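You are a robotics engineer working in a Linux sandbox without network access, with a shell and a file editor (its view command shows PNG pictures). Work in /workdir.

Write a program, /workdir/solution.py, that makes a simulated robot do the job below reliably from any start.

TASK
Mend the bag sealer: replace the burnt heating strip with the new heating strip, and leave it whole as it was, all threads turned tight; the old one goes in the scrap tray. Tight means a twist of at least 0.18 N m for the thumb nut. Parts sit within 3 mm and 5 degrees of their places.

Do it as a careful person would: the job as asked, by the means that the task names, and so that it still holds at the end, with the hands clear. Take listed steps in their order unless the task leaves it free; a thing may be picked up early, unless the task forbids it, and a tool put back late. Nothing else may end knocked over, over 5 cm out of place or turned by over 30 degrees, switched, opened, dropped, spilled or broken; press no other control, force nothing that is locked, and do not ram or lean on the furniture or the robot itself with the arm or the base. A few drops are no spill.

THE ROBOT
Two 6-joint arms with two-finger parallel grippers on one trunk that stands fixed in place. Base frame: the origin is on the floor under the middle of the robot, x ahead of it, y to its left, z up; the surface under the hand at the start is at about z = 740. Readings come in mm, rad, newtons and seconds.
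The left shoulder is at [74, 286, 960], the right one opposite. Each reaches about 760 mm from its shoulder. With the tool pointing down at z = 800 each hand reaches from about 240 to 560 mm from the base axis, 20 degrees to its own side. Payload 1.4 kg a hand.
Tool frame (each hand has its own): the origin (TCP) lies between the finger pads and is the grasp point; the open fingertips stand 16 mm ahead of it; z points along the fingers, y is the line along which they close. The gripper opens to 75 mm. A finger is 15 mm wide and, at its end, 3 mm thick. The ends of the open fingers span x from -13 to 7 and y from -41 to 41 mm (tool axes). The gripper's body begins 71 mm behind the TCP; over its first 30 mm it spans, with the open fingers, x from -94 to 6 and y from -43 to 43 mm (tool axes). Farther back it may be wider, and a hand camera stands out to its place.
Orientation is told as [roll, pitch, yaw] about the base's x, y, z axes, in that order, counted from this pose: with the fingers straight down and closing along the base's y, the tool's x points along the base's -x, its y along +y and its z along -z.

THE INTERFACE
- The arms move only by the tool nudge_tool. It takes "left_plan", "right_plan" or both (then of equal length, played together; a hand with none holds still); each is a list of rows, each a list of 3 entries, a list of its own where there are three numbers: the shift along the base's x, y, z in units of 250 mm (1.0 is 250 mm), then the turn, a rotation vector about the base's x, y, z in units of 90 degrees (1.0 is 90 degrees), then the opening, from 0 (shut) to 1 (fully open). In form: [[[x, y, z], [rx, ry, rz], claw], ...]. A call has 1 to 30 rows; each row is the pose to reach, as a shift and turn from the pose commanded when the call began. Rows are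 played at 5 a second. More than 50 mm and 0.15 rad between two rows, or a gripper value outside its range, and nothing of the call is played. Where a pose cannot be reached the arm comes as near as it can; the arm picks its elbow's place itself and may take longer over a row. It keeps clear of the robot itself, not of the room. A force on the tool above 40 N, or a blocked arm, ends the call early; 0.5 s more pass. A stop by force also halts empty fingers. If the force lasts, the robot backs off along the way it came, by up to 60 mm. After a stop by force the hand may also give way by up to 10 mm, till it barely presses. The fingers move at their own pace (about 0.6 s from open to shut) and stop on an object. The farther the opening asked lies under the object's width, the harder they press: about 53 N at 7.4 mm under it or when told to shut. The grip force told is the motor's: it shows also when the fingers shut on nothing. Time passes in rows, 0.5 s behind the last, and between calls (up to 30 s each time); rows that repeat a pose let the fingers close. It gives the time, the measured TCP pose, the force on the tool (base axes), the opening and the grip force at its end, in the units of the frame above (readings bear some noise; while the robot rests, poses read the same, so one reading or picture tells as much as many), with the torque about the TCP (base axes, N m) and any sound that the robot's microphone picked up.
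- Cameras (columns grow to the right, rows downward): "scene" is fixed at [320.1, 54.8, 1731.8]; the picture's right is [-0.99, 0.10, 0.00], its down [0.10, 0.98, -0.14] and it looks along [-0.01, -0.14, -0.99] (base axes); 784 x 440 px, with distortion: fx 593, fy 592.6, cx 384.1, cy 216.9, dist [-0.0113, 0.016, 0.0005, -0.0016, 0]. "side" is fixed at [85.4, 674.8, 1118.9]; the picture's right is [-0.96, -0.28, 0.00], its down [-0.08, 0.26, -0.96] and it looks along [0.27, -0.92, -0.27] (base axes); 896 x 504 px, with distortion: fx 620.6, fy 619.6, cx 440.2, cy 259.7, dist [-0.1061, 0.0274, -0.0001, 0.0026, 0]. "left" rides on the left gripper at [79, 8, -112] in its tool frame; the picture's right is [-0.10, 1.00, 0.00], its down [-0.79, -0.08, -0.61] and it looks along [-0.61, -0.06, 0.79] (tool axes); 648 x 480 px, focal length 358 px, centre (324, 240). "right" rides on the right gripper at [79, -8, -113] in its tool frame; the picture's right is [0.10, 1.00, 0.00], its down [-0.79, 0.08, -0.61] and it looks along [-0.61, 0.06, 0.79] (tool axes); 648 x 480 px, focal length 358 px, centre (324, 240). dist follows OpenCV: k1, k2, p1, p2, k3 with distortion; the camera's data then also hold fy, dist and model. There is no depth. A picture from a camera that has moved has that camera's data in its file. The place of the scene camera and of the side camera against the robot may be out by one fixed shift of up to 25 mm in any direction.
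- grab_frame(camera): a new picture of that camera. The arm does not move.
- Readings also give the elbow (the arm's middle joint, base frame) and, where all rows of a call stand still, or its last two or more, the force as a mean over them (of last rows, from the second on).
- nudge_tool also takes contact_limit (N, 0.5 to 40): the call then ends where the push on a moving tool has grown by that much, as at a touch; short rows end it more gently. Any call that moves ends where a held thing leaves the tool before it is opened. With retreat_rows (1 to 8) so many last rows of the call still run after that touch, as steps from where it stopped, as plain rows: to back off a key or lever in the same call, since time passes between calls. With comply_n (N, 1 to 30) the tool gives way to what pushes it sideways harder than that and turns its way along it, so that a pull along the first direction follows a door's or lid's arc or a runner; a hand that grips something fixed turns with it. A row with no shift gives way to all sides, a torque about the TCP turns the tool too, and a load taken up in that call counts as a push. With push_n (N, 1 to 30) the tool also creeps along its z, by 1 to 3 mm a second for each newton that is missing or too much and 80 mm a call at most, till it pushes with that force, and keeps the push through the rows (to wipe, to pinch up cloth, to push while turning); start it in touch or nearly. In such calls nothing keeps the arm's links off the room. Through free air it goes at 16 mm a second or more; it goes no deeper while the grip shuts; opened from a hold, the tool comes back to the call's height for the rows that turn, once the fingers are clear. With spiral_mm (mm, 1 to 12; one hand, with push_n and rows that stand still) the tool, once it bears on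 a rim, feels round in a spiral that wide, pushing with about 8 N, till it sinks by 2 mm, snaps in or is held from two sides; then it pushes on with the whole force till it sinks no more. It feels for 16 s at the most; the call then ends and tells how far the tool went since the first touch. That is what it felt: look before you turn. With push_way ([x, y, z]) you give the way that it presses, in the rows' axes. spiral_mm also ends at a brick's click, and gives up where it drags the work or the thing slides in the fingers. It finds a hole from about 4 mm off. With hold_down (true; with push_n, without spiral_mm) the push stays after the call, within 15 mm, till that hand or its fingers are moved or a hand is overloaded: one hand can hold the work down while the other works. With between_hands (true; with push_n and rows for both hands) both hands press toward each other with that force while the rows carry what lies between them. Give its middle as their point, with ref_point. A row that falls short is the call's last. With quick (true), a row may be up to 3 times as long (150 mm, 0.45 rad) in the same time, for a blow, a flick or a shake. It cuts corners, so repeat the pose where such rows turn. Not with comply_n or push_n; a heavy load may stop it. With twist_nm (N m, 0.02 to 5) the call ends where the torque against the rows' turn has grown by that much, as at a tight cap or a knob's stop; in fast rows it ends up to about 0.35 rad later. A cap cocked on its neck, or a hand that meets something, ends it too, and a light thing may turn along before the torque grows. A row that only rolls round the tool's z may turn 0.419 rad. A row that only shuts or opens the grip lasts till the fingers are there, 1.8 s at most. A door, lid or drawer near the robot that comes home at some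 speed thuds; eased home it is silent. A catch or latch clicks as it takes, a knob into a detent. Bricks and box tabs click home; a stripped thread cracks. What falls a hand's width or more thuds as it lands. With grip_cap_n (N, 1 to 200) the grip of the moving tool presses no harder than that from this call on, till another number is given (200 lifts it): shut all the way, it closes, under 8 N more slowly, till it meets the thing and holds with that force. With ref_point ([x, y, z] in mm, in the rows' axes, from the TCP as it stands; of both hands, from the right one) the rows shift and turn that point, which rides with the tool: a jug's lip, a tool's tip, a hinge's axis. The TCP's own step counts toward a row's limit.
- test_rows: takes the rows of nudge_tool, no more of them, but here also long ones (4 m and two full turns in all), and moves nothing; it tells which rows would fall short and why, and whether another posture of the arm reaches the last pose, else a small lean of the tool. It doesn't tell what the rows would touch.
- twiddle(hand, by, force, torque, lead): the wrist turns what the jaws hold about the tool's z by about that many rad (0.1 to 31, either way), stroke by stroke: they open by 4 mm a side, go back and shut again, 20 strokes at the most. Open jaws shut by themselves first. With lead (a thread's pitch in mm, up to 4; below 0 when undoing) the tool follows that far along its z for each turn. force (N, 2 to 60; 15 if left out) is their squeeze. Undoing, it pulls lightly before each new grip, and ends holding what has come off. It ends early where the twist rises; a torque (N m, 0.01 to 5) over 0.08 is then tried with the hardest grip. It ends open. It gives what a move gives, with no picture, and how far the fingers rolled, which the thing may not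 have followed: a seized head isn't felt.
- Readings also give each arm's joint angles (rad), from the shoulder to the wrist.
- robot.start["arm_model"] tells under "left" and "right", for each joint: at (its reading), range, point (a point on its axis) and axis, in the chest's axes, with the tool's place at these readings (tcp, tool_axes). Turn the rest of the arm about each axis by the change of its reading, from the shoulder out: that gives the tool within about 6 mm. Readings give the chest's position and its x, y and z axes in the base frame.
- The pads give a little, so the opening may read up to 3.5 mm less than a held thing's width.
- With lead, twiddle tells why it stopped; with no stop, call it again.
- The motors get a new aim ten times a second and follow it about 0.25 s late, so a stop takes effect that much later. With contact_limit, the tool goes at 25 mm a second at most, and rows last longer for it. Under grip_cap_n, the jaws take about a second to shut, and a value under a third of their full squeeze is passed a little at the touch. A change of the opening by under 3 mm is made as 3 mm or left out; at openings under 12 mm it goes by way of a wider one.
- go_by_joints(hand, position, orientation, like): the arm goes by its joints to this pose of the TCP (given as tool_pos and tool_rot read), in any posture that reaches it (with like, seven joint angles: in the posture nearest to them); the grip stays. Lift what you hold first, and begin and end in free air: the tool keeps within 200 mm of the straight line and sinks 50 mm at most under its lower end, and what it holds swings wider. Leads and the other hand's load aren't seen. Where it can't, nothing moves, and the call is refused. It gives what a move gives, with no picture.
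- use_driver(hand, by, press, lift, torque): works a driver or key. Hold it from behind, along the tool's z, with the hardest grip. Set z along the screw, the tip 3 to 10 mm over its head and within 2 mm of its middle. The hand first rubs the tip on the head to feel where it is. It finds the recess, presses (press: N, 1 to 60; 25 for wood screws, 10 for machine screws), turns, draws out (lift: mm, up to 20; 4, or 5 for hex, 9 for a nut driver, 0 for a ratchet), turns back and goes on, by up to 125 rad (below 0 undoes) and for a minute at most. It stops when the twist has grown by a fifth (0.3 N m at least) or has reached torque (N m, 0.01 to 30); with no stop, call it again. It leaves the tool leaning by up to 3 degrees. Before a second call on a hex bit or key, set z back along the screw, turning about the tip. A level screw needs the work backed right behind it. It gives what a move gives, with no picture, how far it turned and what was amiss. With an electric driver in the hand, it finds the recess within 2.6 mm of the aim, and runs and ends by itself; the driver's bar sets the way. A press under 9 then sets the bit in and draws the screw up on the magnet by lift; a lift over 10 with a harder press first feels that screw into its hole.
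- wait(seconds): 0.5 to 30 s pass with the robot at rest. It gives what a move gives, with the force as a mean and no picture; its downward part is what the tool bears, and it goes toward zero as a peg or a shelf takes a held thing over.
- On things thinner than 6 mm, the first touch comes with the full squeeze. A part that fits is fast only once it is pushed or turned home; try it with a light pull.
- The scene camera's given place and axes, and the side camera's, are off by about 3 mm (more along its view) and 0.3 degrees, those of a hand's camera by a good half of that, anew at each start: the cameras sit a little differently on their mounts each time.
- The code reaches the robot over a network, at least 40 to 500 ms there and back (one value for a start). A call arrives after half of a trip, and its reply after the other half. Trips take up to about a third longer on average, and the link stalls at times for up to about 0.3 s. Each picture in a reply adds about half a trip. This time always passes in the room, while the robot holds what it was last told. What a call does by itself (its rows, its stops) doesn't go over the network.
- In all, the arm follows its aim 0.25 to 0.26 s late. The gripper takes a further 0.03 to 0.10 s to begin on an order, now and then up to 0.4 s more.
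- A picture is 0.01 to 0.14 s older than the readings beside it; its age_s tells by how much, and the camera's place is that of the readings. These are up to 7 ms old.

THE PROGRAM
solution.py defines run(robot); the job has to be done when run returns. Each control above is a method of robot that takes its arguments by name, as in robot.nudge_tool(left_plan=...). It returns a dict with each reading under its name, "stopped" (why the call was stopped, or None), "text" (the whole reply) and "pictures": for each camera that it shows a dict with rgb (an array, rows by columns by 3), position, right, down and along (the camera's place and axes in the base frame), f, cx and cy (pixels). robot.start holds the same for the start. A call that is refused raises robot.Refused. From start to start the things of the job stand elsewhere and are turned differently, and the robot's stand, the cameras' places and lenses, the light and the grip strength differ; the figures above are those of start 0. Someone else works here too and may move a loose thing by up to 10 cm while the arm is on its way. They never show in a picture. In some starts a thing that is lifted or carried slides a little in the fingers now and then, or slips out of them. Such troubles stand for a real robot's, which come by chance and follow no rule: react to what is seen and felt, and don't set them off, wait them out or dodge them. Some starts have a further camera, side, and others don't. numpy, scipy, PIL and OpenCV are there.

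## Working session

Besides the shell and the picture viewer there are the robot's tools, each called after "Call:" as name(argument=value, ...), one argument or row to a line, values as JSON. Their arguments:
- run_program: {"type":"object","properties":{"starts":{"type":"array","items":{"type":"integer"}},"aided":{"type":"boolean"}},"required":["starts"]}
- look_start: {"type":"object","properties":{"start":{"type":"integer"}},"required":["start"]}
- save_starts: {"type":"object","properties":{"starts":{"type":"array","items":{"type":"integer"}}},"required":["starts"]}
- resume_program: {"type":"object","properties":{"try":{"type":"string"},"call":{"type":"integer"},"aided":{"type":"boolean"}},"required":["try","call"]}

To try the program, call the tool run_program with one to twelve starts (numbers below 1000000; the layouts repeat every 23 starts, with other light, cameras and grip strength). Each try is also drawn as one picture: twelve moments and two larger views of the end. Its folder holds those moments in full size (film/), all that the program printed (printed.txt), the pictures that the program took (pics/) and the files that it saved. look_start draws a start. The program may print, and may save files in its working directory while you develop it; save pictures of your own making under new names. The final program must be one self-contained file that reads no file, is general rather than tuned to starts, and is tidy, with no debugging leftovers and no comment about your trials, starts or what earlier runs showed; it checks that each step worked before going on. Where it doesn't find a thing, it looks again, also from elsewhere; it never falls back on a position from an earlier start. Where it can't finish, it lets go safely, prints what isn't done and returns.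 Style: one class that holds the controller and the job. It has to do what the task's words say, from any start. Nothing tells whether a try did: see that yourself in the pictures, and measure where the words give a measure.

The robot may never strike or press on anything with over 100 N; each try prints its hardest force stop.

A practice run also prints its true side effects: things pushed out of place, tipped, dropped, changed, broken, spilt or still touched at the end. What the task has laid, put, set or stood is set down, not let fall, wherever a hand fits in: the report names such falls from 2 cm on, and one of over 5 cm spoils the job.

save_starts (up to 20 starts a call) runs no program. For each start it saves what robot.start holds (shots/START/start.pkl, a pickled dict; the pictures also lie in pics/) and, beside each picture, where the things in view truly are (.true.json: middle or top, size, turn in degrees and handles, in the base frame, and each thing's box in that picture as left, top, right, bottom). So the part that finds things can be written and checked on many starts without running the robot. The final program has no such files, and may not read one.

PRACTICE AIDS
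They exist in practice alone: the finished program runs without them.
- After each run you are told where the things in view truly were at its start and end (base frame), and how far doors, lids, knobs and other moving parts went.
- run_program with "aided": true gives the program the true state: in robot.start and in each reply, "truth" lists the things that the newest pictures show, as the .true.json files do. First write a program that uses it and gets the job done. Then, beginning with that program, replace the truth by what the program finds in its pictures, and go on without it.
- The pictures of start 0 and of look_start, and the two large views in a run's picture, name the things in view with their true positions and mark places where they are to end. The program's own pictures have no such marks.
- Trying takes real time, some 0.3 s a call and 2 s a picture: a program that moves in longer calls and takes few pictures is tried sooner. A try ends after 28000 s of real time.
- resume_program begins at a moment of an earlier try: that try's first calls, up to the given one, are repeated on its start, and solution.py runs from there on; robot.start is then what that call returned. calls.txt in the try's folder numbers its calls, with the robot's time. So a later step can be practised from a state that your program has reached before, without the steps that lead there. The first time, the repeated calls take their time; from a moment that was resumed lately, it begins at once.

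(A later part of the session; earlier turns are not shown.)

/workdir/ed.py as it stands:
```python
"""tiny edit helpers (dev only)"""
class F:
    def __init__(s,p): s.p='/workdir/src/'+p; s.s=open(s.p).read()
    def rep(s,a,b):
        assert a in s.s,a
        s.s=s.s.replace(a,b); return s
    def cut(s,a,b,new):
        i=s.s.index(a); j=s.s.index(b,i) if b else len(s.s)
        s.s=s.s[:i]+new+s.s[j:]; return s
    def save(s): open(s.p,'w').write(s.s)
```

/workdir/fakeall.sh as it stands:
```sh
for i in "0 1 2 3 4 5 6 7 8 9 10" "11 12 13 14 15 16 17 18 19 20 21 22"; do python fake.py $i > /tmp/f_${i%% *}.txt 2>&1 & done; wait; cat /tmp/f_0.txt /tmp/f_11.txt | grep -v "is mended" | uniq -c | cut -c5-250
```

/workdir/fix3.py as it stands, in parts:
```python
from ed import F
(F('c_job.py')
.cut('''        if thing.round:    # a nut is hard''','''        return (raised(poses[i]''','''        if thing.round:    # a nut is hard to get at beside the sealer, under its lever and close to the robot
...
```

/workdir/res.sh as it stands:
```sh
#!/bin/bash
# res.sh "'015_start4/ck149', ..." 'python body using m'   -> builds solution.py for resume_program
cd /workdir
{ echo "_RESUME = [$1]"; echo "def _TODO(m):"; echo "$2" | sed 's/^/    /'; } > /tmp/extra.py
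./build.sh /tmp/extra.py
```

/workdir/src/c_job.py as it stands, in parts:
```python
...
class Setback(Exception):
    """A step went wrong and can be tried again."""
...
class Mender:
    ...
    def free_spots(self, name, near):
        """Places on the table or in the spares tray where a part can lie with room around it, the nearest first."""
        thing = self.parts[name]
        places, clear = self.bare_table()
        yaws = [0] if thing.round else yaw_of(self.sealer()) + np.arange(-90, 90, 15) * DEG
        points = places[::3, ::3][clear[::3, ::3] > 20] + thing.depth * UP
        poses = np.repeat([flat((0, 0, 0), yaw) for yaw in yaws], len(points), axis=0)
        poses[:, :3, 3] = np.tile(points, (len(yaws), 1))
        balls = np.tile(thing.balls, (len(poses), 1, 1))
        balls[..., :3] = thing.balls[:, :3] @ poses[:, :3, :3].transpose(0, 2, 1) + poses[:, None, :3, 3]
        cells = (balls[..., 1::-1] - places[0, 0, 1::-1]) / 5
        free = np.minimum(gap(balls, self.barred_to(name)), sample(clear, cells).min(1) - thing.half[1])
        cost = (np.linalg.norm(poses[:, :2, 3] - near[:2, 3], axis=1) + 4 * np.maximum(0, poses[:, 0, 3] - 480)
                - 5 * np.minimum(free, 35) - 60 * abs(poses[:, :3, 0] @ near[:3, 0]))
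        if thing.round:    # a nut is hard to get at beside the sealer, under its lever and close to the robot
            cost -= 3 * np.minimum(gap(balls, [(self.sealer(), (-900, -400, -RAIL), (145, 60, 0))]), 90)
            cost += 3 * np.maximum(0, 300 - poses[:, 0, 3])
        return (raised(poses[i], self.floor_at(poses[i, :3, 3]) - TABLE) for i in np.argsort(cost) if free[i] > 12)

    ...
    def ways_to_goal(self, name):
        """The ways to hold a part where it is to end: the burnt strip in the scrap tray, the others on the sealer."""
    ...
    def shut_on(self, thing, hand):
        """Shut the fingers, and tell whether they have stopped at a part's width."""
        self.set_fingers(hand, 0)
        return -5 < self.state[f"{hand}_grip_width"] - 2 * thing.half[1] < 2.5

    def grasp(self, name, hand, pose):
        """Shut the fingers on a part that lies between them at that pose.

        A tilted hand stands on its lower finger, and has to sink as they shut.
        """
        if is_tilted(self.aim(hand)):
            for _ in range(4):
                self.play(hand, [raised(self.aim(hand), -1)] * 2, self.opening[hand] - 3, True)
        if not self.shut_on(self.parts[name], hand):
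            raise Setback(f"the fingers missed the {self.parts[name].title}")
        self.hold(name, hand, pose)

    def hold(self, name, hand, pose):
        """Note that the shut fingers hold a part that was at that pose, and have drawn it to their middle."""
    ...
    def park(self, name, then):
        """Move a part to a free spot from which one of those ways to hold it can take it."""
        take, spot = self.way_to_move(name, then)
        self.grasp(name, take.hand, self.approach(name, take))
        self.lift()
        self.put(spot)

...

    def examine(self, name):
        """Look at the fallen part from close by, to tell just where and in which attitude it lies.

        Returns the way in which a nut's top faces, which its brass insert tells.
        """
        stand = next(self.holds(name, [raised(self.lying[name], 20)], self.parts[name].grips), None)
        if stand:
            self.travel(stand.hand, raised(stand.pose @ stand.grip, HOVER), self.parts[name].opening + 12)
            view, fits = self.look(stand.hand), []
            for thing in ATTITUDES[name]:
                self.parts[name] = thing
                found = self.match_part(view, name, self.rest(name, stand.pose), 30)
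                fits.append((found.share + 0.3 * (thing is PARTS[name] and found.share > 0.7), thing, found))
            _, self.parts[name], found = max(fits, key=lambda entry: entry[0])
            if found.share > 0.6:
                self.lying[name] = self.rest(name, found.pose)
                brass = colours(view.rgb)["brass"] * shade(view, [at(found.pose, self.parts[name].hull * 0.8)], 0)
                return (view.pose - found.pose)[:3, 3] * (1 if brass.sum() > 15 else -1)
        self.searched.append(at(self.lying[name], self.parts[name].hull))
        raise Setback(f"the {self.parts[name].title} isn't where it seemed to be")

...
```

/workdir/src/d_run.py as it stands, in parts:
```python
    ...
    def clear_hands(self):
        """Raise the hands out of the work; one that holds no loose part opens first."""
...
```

```bash
cd /workdir && cat > fix4.py <<'EOF'
from ed import F
(F('c_job.py')
.rep('''            cost += 3 * np.maximum(0, 300 - poses[:, 0, 3])
''','''            cost += 3 * np.maximum(0, abs(poses[:, 0, 3] - 360) - 60)
''')
.rep('''    # a nut is hard to get at beside the sealer, under its lever and close to the robot''','''    # a nut is hard to get at beside the sealer, under its lever, close by and far out''')
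.rep('''        if not self.shut_on(self.parts[name], hand):
            raise Setback(f"the fingers missed the {self.parts[name].title}")
''','''        if not self.shut_on(self.parts[name], hand):
            if name == "old" and name in self.fitted:
                self.uncover()
            raise Setback(f"the fingers missed the {self.parts[name].title}")
''')
.rep('''    def examine(self, name):''','''    def uncover(self):
        """Count the burnt strip as fallen. It may have left the rail inside the cover, so move that aside."""
        self.clear_hands()
        del self.fitted["old"]
        self.stray, self.lying["old"] = "old", self.lying["cover"]
        self.park("cover", self.ways_to_goal("cover"))

    def examine(self, name):''').save())
EOF
python3 fix4.py && bash fakeall.sh | sed 's/cover:r0 //g; s/new:r0 //' | cut -c1-60 | awk '{printf "%s %s %s %s | ", $2,$3,$4,$5}'; echo; grep "shift" runs/054_start120/log.txt | sed -n 3p | grep -o "{.*"; grep -n "SETBACK" runs/054_start112/log.txt | head -2; grep "shift" runs/054_start112/log.txt | sed -n 2p | grep -o "{.*"; ls runs/054_start120/ck*
./res.sh "'054_start120/ck20'" "m.sent = {h: m.reading(h) for h in SIDE}; m.opening = {h: m.state[h + '_grip_width'] for h in SIDE}
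m.fitted = dict(old=0.0); m.lying.update(cover=flat((345, -35, 751), 75.2 * DEG), front=flat((375, 160, 754), 0), rear=flat((340, -225, 754), 0))
m.regroup(); m.run()"
```

```text
0 ok ->(315,10) ->(300,-50) | 1 ok ->(330,145) ->(300,-290) | 2 ok ->(420,145) ->(300,-290) | 3 ok ->(360,100) ->(285,-260) | 4 ok ->(300,160) ->(300,-260) | 5 ok ->(300,175) ->(300,-275) | 6 ok ->(375,40) ->(375,-50) | 7 ok ->(345,25) ->(330,-50) | 8 ok ->(390,175) ->(330,-245) | 9 ok new:r24 ->(270,-155) | 10 ok ->(315,-35) ->(300,-365) | 11 ok ->(300,85) ->(345,-320) | 12 ok ->(315,70) ->(330,-5) | 13 ok ->(300,85) ->(360,-290) | 14 ok ->(375,145) ->(315,-275) | 15 ok ->(330,-5) ->(240,-380) | 16 ok ->(345,250) ->(345,-335) | 17 ok ->(420,370) ->(315,-200) | 18 ok ->(375,40) ->(300,-350) | 19 ok ->(345,10) ->(315,-380) | 20 ok ->(390,85) ->(300,-440) | 21 ok ->(420,250) ->(375,-275) | 22 ok ->(315,85) ->(315,-380) | 
{'spares': '[240. -64. 744.] [ 0.  0. 80.]', 'scrap': '[392. 272. 744.] [  0.   0. 176.]', 'cover': '[352.7 -37.9 751. ] [-0.   0.  74.5]', 'front': '[378.2 161.1 754. ] [0. 0. 0.]', 'new': '[214.7 -90.7 753. ] [ 0.  -0.  92.5]', 'rear': '[ 332.3 -231.8  754. ] [-0.  0.  0.]'}
450: 653.5 #296 !! SETBACK approach the rear nut isn't where it was
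471: 659.5 #302 !! SETBACK way_to_park no place to put the rear nut down
{'spares': '[ 344. -236.  744.] [ 0.  0. 78.]', 'scrap': '[432. 172. 744.] [  0.   0. 162.]', 'old': '[428.9 180.  753. ] [  0.   -0.  161.6]', 'rear': '[ 463.2 -394.3  754. ] [-0. -0.  0.]'}
runs/054_start120/ck20.pkl
```

Call:
resume_program(
  try="054_start120",
  call=159,
)

```text
start 120: the program ran to its end; ended at 1328 s after 271 calls; force stops 0; side effects: none; picture: runs/055_start120/film.png
truly, at the start (base frame, mm): bag sealer middle [445.0, -44.0, 803.0], turned -89.0 degrees; new heating strip middle [221.0, -89.0, 748.0], turned 93.0 degrees; strip cover middle [449.0, -16.0, 823.0], turned -89.0 degrees; thumb nut middle [447.0, 92.0, 836.0], turned -89.0 degrees; thumb nut middle [451.0, -124.0, 836.0], turned -89.0 degrees; scrap tray top [391.0, 277.0, 744.0], turned 177.0 degrees; spares tray middle [245.0, -61.0, 748.0], turned -99.0 degrees; sealer arm middle [454.0, -318.0, 958.0], turned to 140.0 degrees (shut 0.0, open 140.0); scrap tray middle [391.0, 277.0, 748.0], turned 177.0 degrees
truly, at the end (base frame, mm): bag sealer middle [445.0, -44.0, 803.0], turned -89.0 degrees; new heating strip middle [221.0, -89.0, 748.0], turned 93.0 degrees; strip cover middle [358.0, -33.0, 746.0], turned -104.0 degrees; thumb nut middle [380.0, 166.0, 747.0], turned -64.0 degrees; thumb nut middle [341.0, -227.0, 747.0], turned -30.0 degrees; burnt heating strip middle [360.0, -33.0, 744.0], turned -104.0 degrees; scrap tray top [391.0, 277.0, 744.0], turned 177.0 degrees; sealer arm middle [455.0, -318.0, 958.0], turned to 140.0 degrees (shut 0.0, open 140.0); scrap tray middle [391.0, 277.0, 748.0], turned 177.0 degrees; spares tray middle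 [245.0, -61.0, 748.0], turned -99.0 degrees
truly, parts that move: sealer arm turns from 0 (shut) to 140 (open) degrees: 140 at the start, 140 to 140 on the way, 140 at the end
resume 054_start120/ck20.pkl 3893.3
Setback: the fingers don't get around the strip cover.
Setback: the burnt strip isn't where it seemed to be.
Setback: the burnt strip isn't where it seemed to be.
Setback: the burnt strip isn't where it seemed to be.
Setback: the burnt strip isn't where it seemed to be.
Setback: the burnt strip isn't where it seemed to be.
Setback: the burnt strip isn't where it seemed to be.
Setback: the left arm was stopped on its way.
Not done: pick up the burnt strip; lay the burnt strip in the scrap tray; fit the new strip; fit the strip cover; screw the front nut on; screw the rear nut on.
cpu 720
```

```bash
cd /workdir; ls; cat runs/055_start120/log.txt | head -150
```

```text
__pycache__
a_vision_old.py
build.sh
calib.py
cases.pkl
crop.py
dev.py
dims.py
e2.py
e3.py
e4.py
e5.py
e6.py
e7.py
e8.py
e9.py
e_1.py
e_2.py
e_3.py
e_4.py
e_5.py
ed.py
fake.py
fakeall.sh
fit0.py
fix1.py
fix2.py
fix3.py
fix4.py
kin.py
ld.py
lg.sh
lib0.py
mc.py
mcall.sh
mont.py
pics
res.sh
runs
sb.sh
shots
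solution.py
src
src_bak1
src_bak2
src_bak3
src_bak4
src_bak5
src_bak6
src_bak7
src_bak8
start0
summ.py
t1.pkl
t1.py
t10.py
t11.py
t12.py
t13.py
t14.py
t15.py
t16.py
t17.py
t18.py
t19.py
t2.pkl
t2.py
t20.py
t21.py
t22.py
t23.py
t24.py
t25.py
t26.py
t27.py
t28.py
t29.py
t3.py
t30.py
t31.py
t32.py
t3b.py
t4.py
t5.py
t6.py
t7.py
t8.py
t9.py
tidy1.py
tidy2.py
v
vis0.py
x1.py
x1.txt
x2.txt
x3.txt
x4.txt
 387.8 #20 > regroup
 387.8 #20 > regroup
 389.1 #21   nudge r n3 d[ 0. -0.  0.] r[-0. -0.  0.]  -> [336.7, -87.4, 793.0] F[-0.4, 0.1, -0.8] M[-0.02, -0.02, -0.02] w42.5 0N 
 390.5 #22   nudge r n4 d[-0.3  0.2 29.9] r[ 0.1  0.1 -0.2]  -> [336.4, -89.1, 821.5] F[-0.7, -1.9, -0.2] M[-0.02, 0.02, -0.01] w42.5 0N 
 390.5 #22 > find_things
 393.6 #23   nudge r n12 d[ -88.7 -250.8  170.1] r[  1.3   0.2 -74.8]  -> [248.1, -337.5, 993.9] F[0.3, 0.7, 0.7] M[0.01, 0.0, 0.0] w42.5 0N 
 393.6 #26   locate 1 sealer_model span 10 share 0.97 vis 0.86 chg [-0.41 -0.6  -3.56 -0.1   0.01 -1.31] sd [0.25 0.16 2.49 0.29 0.29 0.07]
 393.6 #26   locate 2 cover_model span 6 share 0.94 vis 0.99 chg [ 3.38 -0.15  0.04 -0.    0.01  0.9 ] sd [0.27 0.14 0.49 0.1  0.1  0.15]
 393.6 #26   locate 3 cover_model span 6 share 0.41 vis 0.9 chg [ 1.89 -0.33 -0.   -0.    0.   -1.  ] sd [2.85 0.2  0.5  0.1  0.1  0.23]
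 393.6 #26   locate 4 cover_model span 6 share 0.35 vis 1.0 chg [-0.01  0.72 -0.   -0.   -0.    0.9 ] sd [5.   0.21 0.5  0.1  0.1  0.23]
 393.6 #26   locate 5 nut_model span 6 share 0.88 vis 1.0 chg [-0.11 -0.14 -0.01  0.    0.    0.  ] sd [0.28 0.27 0.5  0.1  0.1  2.  ]
 393.6 #26   locate 6 nut_model span 6 share 0.71 vis 0.24 chg [ 2.47  7.66 -0.03  0.   -0.    0.  ] sd [0.5  0.53 0.5  0.1  0.1  2.  ]
 393.6 #26   locate 7 new_strip_model span 6 share 0.7 vis 1.0 chg [-0.76 -0.34 -0.02  0.01 -0.01  0.83] sd [0.46 0.18 0.5  0.1  0.1  0.11]
 393.6 #26   locate 8 new_strip_model span 6 share 0.39 vis 1.0 chg [ 1.64 -1.88  0.02  0.01 -0.   -0.26] sd [1.62 0.2  0.5  0.1  0.1  0.15]
 393.6 #26   locate 9 new_strip_model span 6 share 0.5 vis 1.0 chg [ 0.23 -2.89  0.02  0.01  0.    0.02] sd [0.78 0.2  0.5  0.1  0.1  0.13]
 393.6 #26   locate 10 nut_model span 6 share 0.77 vis 1.0 chg [-0.29 -0.55 -0.01 -0.    0.    0.  ] sd [0.31 0.36 0.5  0.1  0.1  2.  ]
 393.6 #26    shift [ -7.21 -13.73  10.03   0.     0.    -0.75] mount [-2.52 -0.93 -0.55] [ 3.4  -0.62 -0.61] {'spares': '[240. -64. 744.] [ 0.  0. 80.]', 'scrap': '[388. 272. 744.] [  0.   0. 176.]', 'cover': '[353.1 -36.8 751. ] [-0.   0.  74.9]', 'front': '[377.4 162.4 754. ] [0. 0. 0.]', 'new': '[215.4 -90.8 753. ] [ 0.  -0.  92.8]', 'rear': '[ 333.7 -231.   754. ] [-0.  0.  0.]'}
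 393.6 #26 CHECKPOINT regroup 26
 393.6 #26 CHECKPOINT regroup 26
 393.6 #26 > fetch old
 393.6 #26 > approach old
 403.4 #27   nudge l n20 d[ 215.  -361.4 -127.8] r[   1.2    2.  -112.7]  -> [451.6, 46.0, 868.5] F[-0.2, -0.3, -0.5] M[0.01, 0.01, -0.04] w31.4 0N 
 403.4 #28   locate 11 sealer_model span 8 share 0.94 vis 0.53 chg [-0.8  -0.01  1.38 -0.26  0.66  0.18] sd [0.06 0.03 0.21 0.18 0.27 0.03]
 405.0 #29   nudge l n3 d[ -0.4   0.9 -14.7] r[-0.1  0.1  0.1]  -> [450.6, 47.4, 852.4] F[0.9, -0.1, -0.2] M[0.01, 0.0, 0.01] w31.4 0N 
 406.7 #30   nudge l n5 d[  0.4  -0.3 -13.3] r[-0.1 -0.   0.1] {'contact_limit': 15} -> [451.9, 46.7, 841.6] F[0.2, -1.2, 0.2] M[0.04, 0.02, -0.02] w31.4 0N 
 408.1 #31   nudge l n3 d[ 0. -0.  0.] r[ 0. -0.  0.]  -> [451.2, 46.4, 840.3] F[-0.5, -0.4, -0.9] M[0.01, -0.03, 0.01] w0.0 41N 
 409.5 #32   nudge l n3 d[ 0. -0.  0.] r[ 0. -0.  0.]  -> [450.6, 47.7, 837.9] F[-0.2, -0.6, 0.0] M[0.01, -0.01, 0.0] w10.0 0N 
 410.9 #33   nudge l n4 d[-0.9  1.  26.1] r[ 0.1  0.2 -0.2]  -> [449.3, 49.5, 860.7] F[0.5, -0.1, -0.2] M[0.01, 0.0, 0.02] w10.0 0N 
 410.9 #33 > park cover
 410.9 #33 > way_to_park cover
 410.9 #33    spot right [ 270. -365.  751.] [  0.    0.  -59.5] cpu 1.78
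 410.9 #33 > approach cover
 417.5 #34   nudge l n20 d[-216.5  359.6  129.6] r[ -1.2  -1.9 112.4]  -> [234.3, 409.1, 993.1] F[-0.9, -0.9, -0.6] M[0.03, -0.02, -0.05] w10.0 0N 
 420.5 #35   nudge r n12 d[  92.   244.2 -207.6] r[-0.8  0.5 74.7]  -> [340.1, -92.7, 788.3] F[-0.8, 0.9, -0.2] M[-0.02, 0.0, 0.0] w42.5 0N 
 420.5 #36   locate 12 cover_model span 8 share 0.91 vis 0.74 chg [ 1.82  2.26 -0.79  0.02 -0.27  0.33] sd [0.31 0.09 0.73 0.56 0.46 0.07]
 422.0 #37   nudge r n3 d[ -1.9   1.8 -14.8] r[-0.4 -0.4  0.9]  -> [339.5, -90.0, 775.1] F[0.4, -0.7, 0.3] M[-0.03, 0.0, -0.01] w42.5 0N 
 423.9 #38   nudge r n6 d[ -0.7  -0.4 -16.9] r[-0.2  0.1 -0.2] {'contact_limit': 15} -> [339.9, -89.9, 764.1] F[-1.8, -1.6, 6.1] M[0.56, -0.47, 0.08] w42.2 0N 
 425.6 #39   nudge r n3 d[ 0.   0.  -6.6] r[-0. -0. -0.] {'contact_limit': 15} -> [339.0, -90.0, 764.1] F[-3.9, -2.4, 9.3] M[0.76, -0.78, 0.11] w44.8 0N 
 426.6 #40   nudge r n2 d[ 0.   0.  -1.5] r[-0. -0. -0.] {'contact_limit': 15} -> [339.1, -90.2, 763.9] F[-3.9, -3.6, 9.4] M[0.94, -0.86, 0.07] w44.8 0N 
 426.6 #40 !! SETBACK approach the fingers don't get around the strip cover
 426.6 #40 > regroup
 426.6 #40 > regroup
 428.5 #41   nudge r n3 d[ 0. -0.  0.] r[-0. -0.  0.]  -> [335.7, -89.5, 765.8] F[-0.9, -0.2, 0.8] M[0.02, -0.12, 0.11] w55.1 0N 
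 430.4 #42   nudge r n6 d[-2.6  1.2 44.5] r[-0.   0.1  0.6]  -> [333.8, -91.6, 789.8] F[-0.4, 0.4, 0.2] M[0.01, 0.0, 0.02] w55.1 0N 
 430.4 #42 > find_things
 433.4 #43   nudge r n12 d[ -86.5 -248.   200.6] r[  1.1  -0.2 -76. ]  -> [246.9, -337.3, 992.3] F[-0.1, 0.4, -0.1] M[-0.02, -0.04, 0.03] w55.1 0N 
 433.4 #46   locate 13 sealer_model span 10 share 0.98 vis 1.0 chg [-0.61 -1.75  1.1  -0.11  0.04 -1.52] sd [0.17 0.11 1.26 0.28 0.28 0.06]
 433.4 #46   locate 14 cover_model span 6 share 0.76 vis 0.82 chg [-0.46 -0.22 -0.02 -0.   -0.    0.96] sd [0.73 0.15 0.5  0.1  0.1  0.15]
 433.4 #46   locate 15 nut_model span 6 share 0.86 vis 1.0 chg [ 0.01 -0.71 -0.01  0.    0.    0.  ] sd [0.28 0.28 0.5  0.1  0.1  2.  ]
 433.4 #46   locate 16 new_strip_model span 6 share 0.71 vis 1.0 chg [-3.77 -0.71 -0.01  0.01 -0.01  0.82] sd [0.49 0.18 0.5  0.1  0.1  0.11]
 433.4 #46   locate 17 new_strip_model span 6 share 0.42 vis 1.0 chg [-0.52 -2.19  0.02  0.01 -0.    1.72] sd [1.85 0.2  0.5  0.1  0.1  0.15]
 433.4 #46   locate 18 new_strip_model span 6 share 0.49 vis 1.0 chg [ 0.18 -3.46  0.02  0.01  0.   -2.1 ] sd [0.85 0.2  0.5  0.1  0.1  0.13]
 433.4 #46   locate 19 nut_model span 6 share 0.8 vis 1.0 chg [ 0.11 -0.54 -0.01 -0.    0.    0.  ] sd [0.31 0.35 0.5  0.1  0.1  2.  ]
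 433.4 #46   locate 20 old_strip_model span 6 share 0.23 vis 1.0 chg [-0.01 -0.79 -0.   -0.    0.   -0.56] sd [5.   0.25 0.5  0.1  0.1  0.15]
 433.4 #46   locate 21 old_strip_model span 6 share 0.23 vis 1.0 chg [-0.01 -1.28 -0.   -0.    0.   -0.5 ] sd [5.   0.25 0.5  0.1  0.1  0.15]
 433.4 #46   locate 22 old_strip_model span 6 share 0.23 vis 1.0 chg [ 0.01 -0.51 -0.   -0.   -0.    1.42] sd [5.   0.27 0.5  0.1  0.1  0.15]
 433.4 #46   locate 23 contour_model span 6 share 0.28 vis 1.0 chg [ 5.43 -1.6  -0.01 -0.    0.   -0.83] sd [1.9  0.27 0.5  0.1  0.1  0.25]
 433.4 #46   locate 24 contour_model span 6 share 0.41 vis 1.0 chg [ 7.2  -3.02 -0.01 -0.   -0.   -1.41] sd [1.5  0.2  0.5  0.1  0.1  0.14]
 433.4 #46   locate 25 contour_model span 6 share 0.6 vis 1.0 chg [ 1.3  -3.3  -0.02 -0.    0.   -0.79] sd [0.73 0.21 0.5  0.1  0.1  0.15]
 433.4 #46   locate 26 contour_model span 6 share 0.33 vis 1.0 chg [-3.6  -3.35 -0.01 -0.   -0.    1.43] sd [1.08 0.24 0.5  0.1  0.1  0.15]
 433.4 #46   locate 27 contour_model span 6 share 0.42 vis 1.0 chg [ 4.47 -1.48  0.02  0.   -0.    1.46] sd [0.78 0.24 0.5  0.1  0.1  0.15]
 433.4 #46   locate 28 contour_model span 6 share 0.33 vis 1.0 chg [ 0.31 -1.2  -0.   -0.   -0.    1.47] sd [0.76 0.24 0.5  0.1  0.1  0.15]
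 433.4 #46    shift [ -7.06 -14.28   8.92   0.     0.    -0.74] mount [-2.52 -0.93 -0.55] [ 3.4  -0.62 -0.61] {'spares': '[240. -64. 744.] [ 0.  0. 80.]', 'scrap': '[388. 272. 744.] [  0.   0. 176.]', 'cover': '[355.1 -34.5 762. ] [-0. -0. 75.]', 'front': '[377.5 161.8 754. ] [0. 0. 0.]', 'new': '[215.8 -91.2 753. ] [ 0.  -0.  92.8]', 'rear': '[ 334.1 -231.   754. ] [-0.  0.  0.]', 'old': '[418.9 215.9 754. ] [ -0.    0.  175.2]'}
 433.4 #46    STRAY old (118, 4.5) [418.9 215.9 754. ] [ -0.    0.  175.2] truth []
 433.4 #46 CHECKPOINT regroup 46
 433.4 #46 CHECKPOINT regroup 46
 433.4 #46 > recover
 433.4 #46 > examine old
 455.7 #47   nudge l n10 d[ 120.6 -183.6 -185.6] r[ -0.7  -0.6 -27.6]  -> [353.8, 227.8, 808.8] F[-1.1, 0.0, -0.4] M[-0.01, 0.0, -0.03] w31.8 0N 
 455.7 #48   locate 29 old_strip_model span 30 share 0.24 vis 0.66 chg [ 0.2  -9.    1.17  1.31  0.06  1.28] sd [15.    1.39  6.94  6.36  4.95  0.44]
 455.7 #48   locate 30 contour_model span 30 share 0.54 vis 0.71 chg [-2.79  0.51  0.32 -2.23 -1.33  0.85] sd [0.63 0.24 4.03 1.4  2.72 0.14]
 455.7 #48   locate 31 contour_model span 30 share 0.44 vis 0.68 chg [-18.7    7.07  -0.61  -1.37   0.18   1.28] sd [0.78 0.49 7.41 8.03 4.93 0.27]
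 455.7 #48 !! SETBACK examine the burnt strip isn't where it seemed to be
 455.7 #48 > regroup
 455.7 #48 > regroup
 459.7 #49   nudge l n3 d[ 0. -0.  0.] r[ 0. -0.  0.]  -> [353.5, 226.9, 808.8] F[-0.3, -0.3, 0.2] M[0.0, 0.02, 0.05] w42.2 0N 
 461.2 #50   nudge l n4 d[-0.5 -0.8 28. ] r[0.  0.1 0. ]  -> [353.5, 225.8, 833.9] F[-0.2, -0.1, 0.5] M[0.0, -0.01, -0.02] w42.2 0N 
 461.2 #50 > find_things
 463.6 #51   nudge l n9 d[-120.2  182.2  157.3] r[ 0.7  0.6 27.3]  -> [234.1, 405.5, 991.5] F[1.1, 0.3, 0.9] M[0.03, 0.0, 0.01] w42.2 0N 
 463.6 #54   locate 32 sealer_model span 10 share 0.98 vis 1.0 chg [-1.08 -1.9   0.07 -0.12  0.03 -1.5 ] sd [0.17 0.11 1.26 0.28 0.28 0.06]
 463.6 #54   locate 33 cover_model span 6 share 0.94 vis 0.99 chg [-3.37  0.65  0.02 -0.    0.    0.93] sd [0.27 0.14 0.49 0.1  0.1  0.15]
 463.6 #54   locate 34 cover_model span 6 share 0.37 vis 1.0 chg [-0.03  1.59  0.    0.    0.    0.91] sd [5.   0.21 0.5  0.1  0.1  0.22]
 463.6 #54   locate 35 cover_model span 6 share 0.4 vis 0.88 chg [-0.67  0.61 -0.01 -0.   -0.    0.98] sd [1.94 0.21 0.5  0.1  0.1  0.25]
 463.6 #54   locate 36 nut_model span 6 share 0.88 vis 1.0 chg [ 0.02 -0.72 -0.01  0.    0.    0.  ] sd [0.29 0.28 0.5  0.1  0.1  2.  ]
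 463.6 #54   locate 37 new_strip_model span 6 share 0.74 vis 1.0 chg [-2.91 -0.74  0.    0.01 -0.    0.84] sd [0.46 0.18 0.5  0.1  0.1  0.11]
 463.6 #54   locate 38 new_strip_model span 6 share 0.4 vis 1.0 chg [-0.97 -2.22  0.02  0.01 -0.   -0.27] sd [2.07 0.19 0.5  0.1  0.1  0.15]
 463.6 #54   locate 39 new_strip_model span 6 share 0.45 vis 1.0 chg [ 0.24 -3.28  0.02  0.01  0.    0.01] sd [1.07 0.2  0.5  0.1  0.1  0.14]
 463.6 #54   locate 40 nut_model span 6 share 0.8 vis 1.0 chg [ 0.18 -0.55 -0.01 -0.    0.    0.  ] sd [0.31 0.36 0.5  0.1  0.1  2.  ]
 463.6 #54   locate 41 old_strip_model span 6 share 0.23 vis 1.0 chg [-0.01 -1.09 -0.   -0.    0.   -0.55] sd [5.   0.25 0.5  0.1  0.1  0.15]
 463.6 #54   locate 42 old_strip_model span 6 share 0.23 vis 1.0 chg [-0.   -0.48 -0.   -0.    0.   -0.57] sd [5.   0.25 0.5  0.1  0.1  0.15]
 463.6 #54   locate 43 old_strip_model span 6 share 0.23 vis 1.0 chg [-0.01 -1.5  -0.01 -0.    0.   -0.54] sd [5.   0.25 0.5  0.1  0.1  0.15]
 463.6 #54   locate 44 contour_model span 6 share 0.31 vis 1.0 chg [ 2.32 -1.58 -0.   -0.    0.   -0.87] sd [2.33 0.26 0.5  0.1  0.1  0.25]
 463.6 #54   locate 45 contour_model span 6 share 0.36 vis 1.0 chg [ 2.86 -3.02  0.01  0.   -0.   -1.33] sd [1.8  0.2  0.5  0.1  0.1  0.14]
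 463.6 #54   locate 46 contour_model span 6 share 0.41 vis 1.0 chg [-3.98 -0.82  0.01  0.    0.   -1.11] sd [0.65 0.25 0.5  0.1  0.1  0.19]
 463.6 #54   locate 47 contour_model span 6 share 0.32 vis 1.0 chg [-4.32 -3.08 -0.   -0.   -0.    1.43] sd [1.15 0.24 0.5  0.1  0.1  0.15]
 463.6 #54   locate 48 contour_model span 6 share 0.42 vis 1.0 chg [-1.23 -1.53  0.    0.   -0.    1.44] sd [0.65 0.24 0.5  0.1  0.1  0.15]
 463.6 #54   locate 49 contour_model span 6 share 0.36 vis 1.0 chg [ 0.06 -3.39 -0.02 -0.   -0.    1.44] sd [0.67 0.24 0.5  0.1  0.1  0.15]
 463.6 #54   locate 50 old_strip_model span 6 share 0.21 vis 0.42 chg [-0.   -0.62  0.01 -0.   -0.   -0.35] sd [5.   0.99 0.5  0.1  0.1  0.56]
 463.6 #54   locate 51 old_strip_model span 6 share 0.19 vis 0.37 chg [-0.05 -6.63  0.09 -0.   -0.   -0.43] sd [5.   1.08 0.5  0.1  0.1  0.61]
 463.6 #54   locate 52 contour_model span 6 share 0.34 vis 0.41 chg [-3.01 -2.27  0.04 -0.   -0.   -0.37] sd [0.64 0.99 0.5  0.1  0.1  0.55]
 463.6 #54   locate 53 contour_model span 6 share 0.16 vis 0.56 chg [-0.02 -3.29  0.05 -0.   -0.   -0.31] sd [5.   0.78 0.5  0.1  0.1  0.53]
 463.6 #54   locate 54 contour_model span 6 share 0.0 vis 0.39 chg [0. 0. 0. 0. 0. 0.] sd [5.  5.  0.5 0.1 0.1 2. ]
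 463.6 #54   locate 55 contour_model span 6 share 0.3 vis 0.34 chg [-0.95 -9.22  0.13 -0.   -0.   -0.49] sd [0.54 1.12 0.5  0.1  0.1  0.61]
 463.6 #54   locate 56 contour_model span 6 share 0.34 vis 0.41 chg [-2.41 -3.5   0.05 -0.    0.    1.46] sd [0.62 0.99 0.5  0.1  0.1  0.55]
 463.6 #54   locate 57 contour_model span 6 share 0.0 vis 0.39 chg [-0.   -0.03  0.   -0.   -0.   -0.  ] sd [5.   4.97 0.5  0.1  0.1  2.  ]
 463.6 #54   locate 58 contour_model span 6 share 0.47 vis 0.39 chg [ 4.32 -7.18  0.09 -0.    0.    2.  ] sd [1.03 0.38 0.5  0.1  0.1  0.2 ]
 463.6 #54   locate 59 contour_model span 6 share 0.58 vis 0.39 chg [ 4.58 -1.51 -0.02 -0.   -0.    0.63] sd [0.34 0.36 0.5  0.1  0.1  0.23]
 463.6 #54   locate 60 contour_model span 6 share 0.52 vis 0.38 chg [-3.87 -4.27  0.01 -0.    0.01  3.73] sd [1.18 0.42 0.5  0.1  0.1  0.23]
 463.6 #54    shift [ -7.07 -14.22   8.85   0.     0.    -0.74] mount [-2.52 -0.93 -0.55] [ 3.4  -0.62 -0.61] {'spares': '[240. -64. 744.] [ 0.  0. 80.]', 'scrap': '[388. 272. 744.] [  0.   0. 176.]', 'cover': '[353.4 -37.1 751. ] [-0.   0.  74.9]', 'front': '[377.5 161.8 754. ] [0. 0. 0.]', 'new': '[215.8 -90.4 753. ] [ 0.  -0.  92.8]', 'rear': '[ 334.2 -231.1  754. ] [-0.  0.  0.]', 'old': '[ 138.3 -215.2  754. ] [ -0.   -0.  170.6]'}
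 463.6 #54    STRAY old (118, 4.5) [ 138.3 -215.2  754. ] [ -0.   -0.  170.6] truth []
 495.9 #56   nudge l n4 d[ 34.2  20.1 -42.7] r[  8.5 -18.3   7.1]  -> [269.6, 426.3, 951.1] F[0.6, 0.4, 0.3] M[0.03, 0.02, -0.03] w75.1 0N 
 498.2 #58   nudge l n7 d[  23.  -170.8   -2.1] r[  0.1   0.1 -41.7]  -> [289.7, 255.7, 947.3] F[0.1, 1.0, -0.6] M[0.01, 0.0, 0.0] w75.1 0N 
 500.2 #60   nudge l n6 d[   4.8 -172.9    2. ] r[ -0.   -0.3 -32.1]  -> [294.9, 86.4, 949.1] F[-0.2, -0.2, 0.8] M[-0.04, 0.01, 0.01] w75.1 0N 
 502.7 #62   nudge l n8 d[137.  168.    0.6] r[ 0.   0.3 36.1]  -> [431.0, 249.2, 951.3] F[-0.5, -0.4, -0.8] M[0.02, -0.02, -0.06] w75.1 0N 
 504.9 #64   nudge l n6 d[   2.2 -166.3   -1.2] r[  0.2   0.3 -22.8]  -> [433.2, 83.1, 950.0] F[0.1, 0.9, -0.3] M[-0.01, 0.01, 0.03] w75.1 0N 
 506.9 #66   nudge l n6 d[ -29.8 -161.6    0.7] r[ -0.1  -0.3 -17.6]  -> [405.2, -75.4, 952.1] F[-0.5, 1.7, -1.2] M[0.02, 0.03, 0.0] w75.1 0N 
 511.0 #68   nudge l n16 d[-172.   483.8   40.2] r[ 4.9 21.1 70.2]  -> [233.6, 406.4, 991.2] F[-0.3, 1.6, 0.3] M[0.02, 0.0, 0.01] w75.1 0N 
 512.9 #69   nudge r n6 d[ 30.9 -82.7 -42.8] r[ -4.  -19.9 -29.3]  -> [279.3, -420.8, 949.7] F[0.3, -0.2, 1.3] M[0.0, 0.03, 0.01] w75.1 0N 
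 515.1 #71   nudge r n7 d[ 16.5 175.9  -0.2] r[-0.   0.1 41.8]  -> [295.6, -246.0, 949.6] F[-1.8, 0.3, -0.4] M[-0.05, 0.0, -0.02] w75.1 0N 
 517.2 #73   nudge r n6 d[ -4.3 174.6  -0.1] r[-0.2 -0.1 31.4]  -> [290.9, -70.9, 947.4] F[0.0, -0.4, 0.1] M[0.04, 0.04, 0.0] w75.1 0N 
 519.1 #75   nudge r n5 d[141.    0.7   2. ] r[ -0.3   0.1 -12.5]  -> [431.3, -68.6, 952.2] F[0.2, 0.3, -0.3] M[0.0, 0.01, 0.01] w75.1 0N 
 521.3 #77   nudge r n6 d[-33.9 159.1  -2.9] r[ 0.3  0.1 16.8]  -> [397.7, 89.3, 949.0] F[-3.0, -3.3, -0.7] M[0.03, -0.01, -0.04] w75.1 0N 
 521.3 #78 CHECKPOINT regroup 78
 521.3 #78 CHECKPOINT regroup 78
 521.3 #78 > recover
 521.3 #78 > examine old
 521.3 #78 !! SETBACK examine the burnt strip isn't where it seemed to be
 521.3 #78 > regroup
 521.3 #78 > regroup
 521.3 #78 > find_things
 525.2 #79   nudge r n14 d[-150.  -428.4   42.3] r[ -9.3  18.5 -47.2]  -> [249.5, -340.9, 991.9] F[0.2, -0.6, -0.1] M[0.01, -0.01, 0.01] w75.1 0N 
 525.2 #82   locate 61 sealer_model span 10 share 0.98 vis 1.0 chg [-1.05 -1.88  0.08 -0.1   0.03 -1.5 ] sd [0.17 0.11 1.26 0.28 0.28 0.06]
 525.2 #82   locate 62 cover_model span 6 share 0.94 vis 0.99 chg [-3.29  0.69  0.03 -0.    0.    0.95] sd [0.27 0.14 0.49 0.1  0.1  0.15]
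 525.2 #82   locate 63 cover_model span 6 share 0.37 vis 1.0 chg [-0.03  1.58  0.01  0.   -0.    0.95] sd [5.   0.21 0.5  0.1  0.1  0.23]
 525.2 #82   locate 64 cover_model span 6 share 0.42 vis 0.88 chg [-0.47  0.65 -0.   -0.   -0.    0.97] sd [2.22 0.21 0.5  0.1  0.1  0.24]
 525.2 #82   locate 65 nut_model span 6 share 0.87 vis 1.0 chg [ 0.07 -0.73 -0.01  0.    0.    0.  ] sd [0.28 0.28 0.5  0.1  0.1  2.  ]
 525.2 #82   locate 66 new_strip_model span 6 share 0.71 vis 1.0 chg [-1.5  -0.83 -0.01  0.01 -0.01  0.83] sd [0.47 0.18 0.5  0.1  0.1  0.11]
 525.2 #82   locate 67 new_strip_model span 6 share 0.42 vis 0.92 chg [ 1.4  -2.37  0.02  0.01 -0.   -0.3 ] sd [1.79 0.2  0.5  0.1  0.1  0.15]
 525.2 #82   locate 68 new_strip_model span 6 share 0.5 vis 1.0 chg [-0.16 -3.48  0.02  0.01  0.   -2.13] sd [0.92 0.2  0.5  0.1  0.1  0.13]
 525.2 #82   locate 69 nut_model span 6 share 0.8 vis 1.0 chg [-0.01 -0.62 -0.01 -0.    0.    0.  ] sd [0.31 0.35 0.5  0.1  0.1  2.  ]
 525.2 #82   locate 70 old_strip_model span 6 share 0.23 vis 1.0 chg [-0.01 -1.1  -0.   -0.    0.   -0.53] sd [5.   0.25 0.5  0.1  0.1  0.15]
 525.2 #82   locate 71 old_strip_model span 6 share 0.23 vis 1.0 chg [-0.01 -1.47 -0.01 -0.    0.   -0.52] sd [5.   0.25 0.5  0.1  0.1  0.15]
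 525.2 #82   locate 72 old_strip_model span 6 share 0.23 vis 1.0 chg [-0.01 -0.74 -0.   -0.    0.   -0.54] sd [5.   0.25 0.5  0.1  0.1  0.15]
 525.2 #82   locate 73 contour_model span 6 share 0.27 vis 1.0 chg [ 2.78 -1.44 -0.01 -0.    0.   -0.92] sd [2.26 0.27 0.5  0.1  0.1  0.25]
 525.2 #82   locate 74 contour_model span 6 share 0.34 vis 1.0 chg [ 2.75 -2.87  0.    0.   -0.   -1.4 ] sd [2.35 0.21 0.5  0.1  0.1  0.14]
 525.2 #82   locate 75 contour_model span 6 share 0.42 vis 1.0 chg [-4.17 -0.71  0.01  0.    0.   -0.98] sd [0.63 0.26 0.5  0.1  0.1  0.2 ]
 525.2 #82   locate 76 contour_model span 6 share 0.37 vis 1.0 chg [-3.56 -1.46  0.    0.   -0.    1.49] sd [0.59 0.24 0.5  0.1  0.1  0.15]
 525.2 #82   locate 77 contour_model span 6 share 0.33 vis 1.0 chg [-5.54 -0.94 -0.01 -0.   -0.    1.45] sd [1.05 0.24 0.5  0.1  0.1  0.15]
 525.2 #82   locate 78 contour_model span 6 share 0.35 vis 1.0 chg [ 1.5  -1.17 -0.    0.    0.   -2.51] sd [0.72 0.25 0.5  0.1  0.1  0.15]
 525.2 #82   locate 79 old_strip_model span 6 share 0.22 vis 0.42 chg [-0.01 -1.22  0.02 -0.   -0.   -0.31] sd [5.   0.99 0.5  0.1  0.1  0.55]
```

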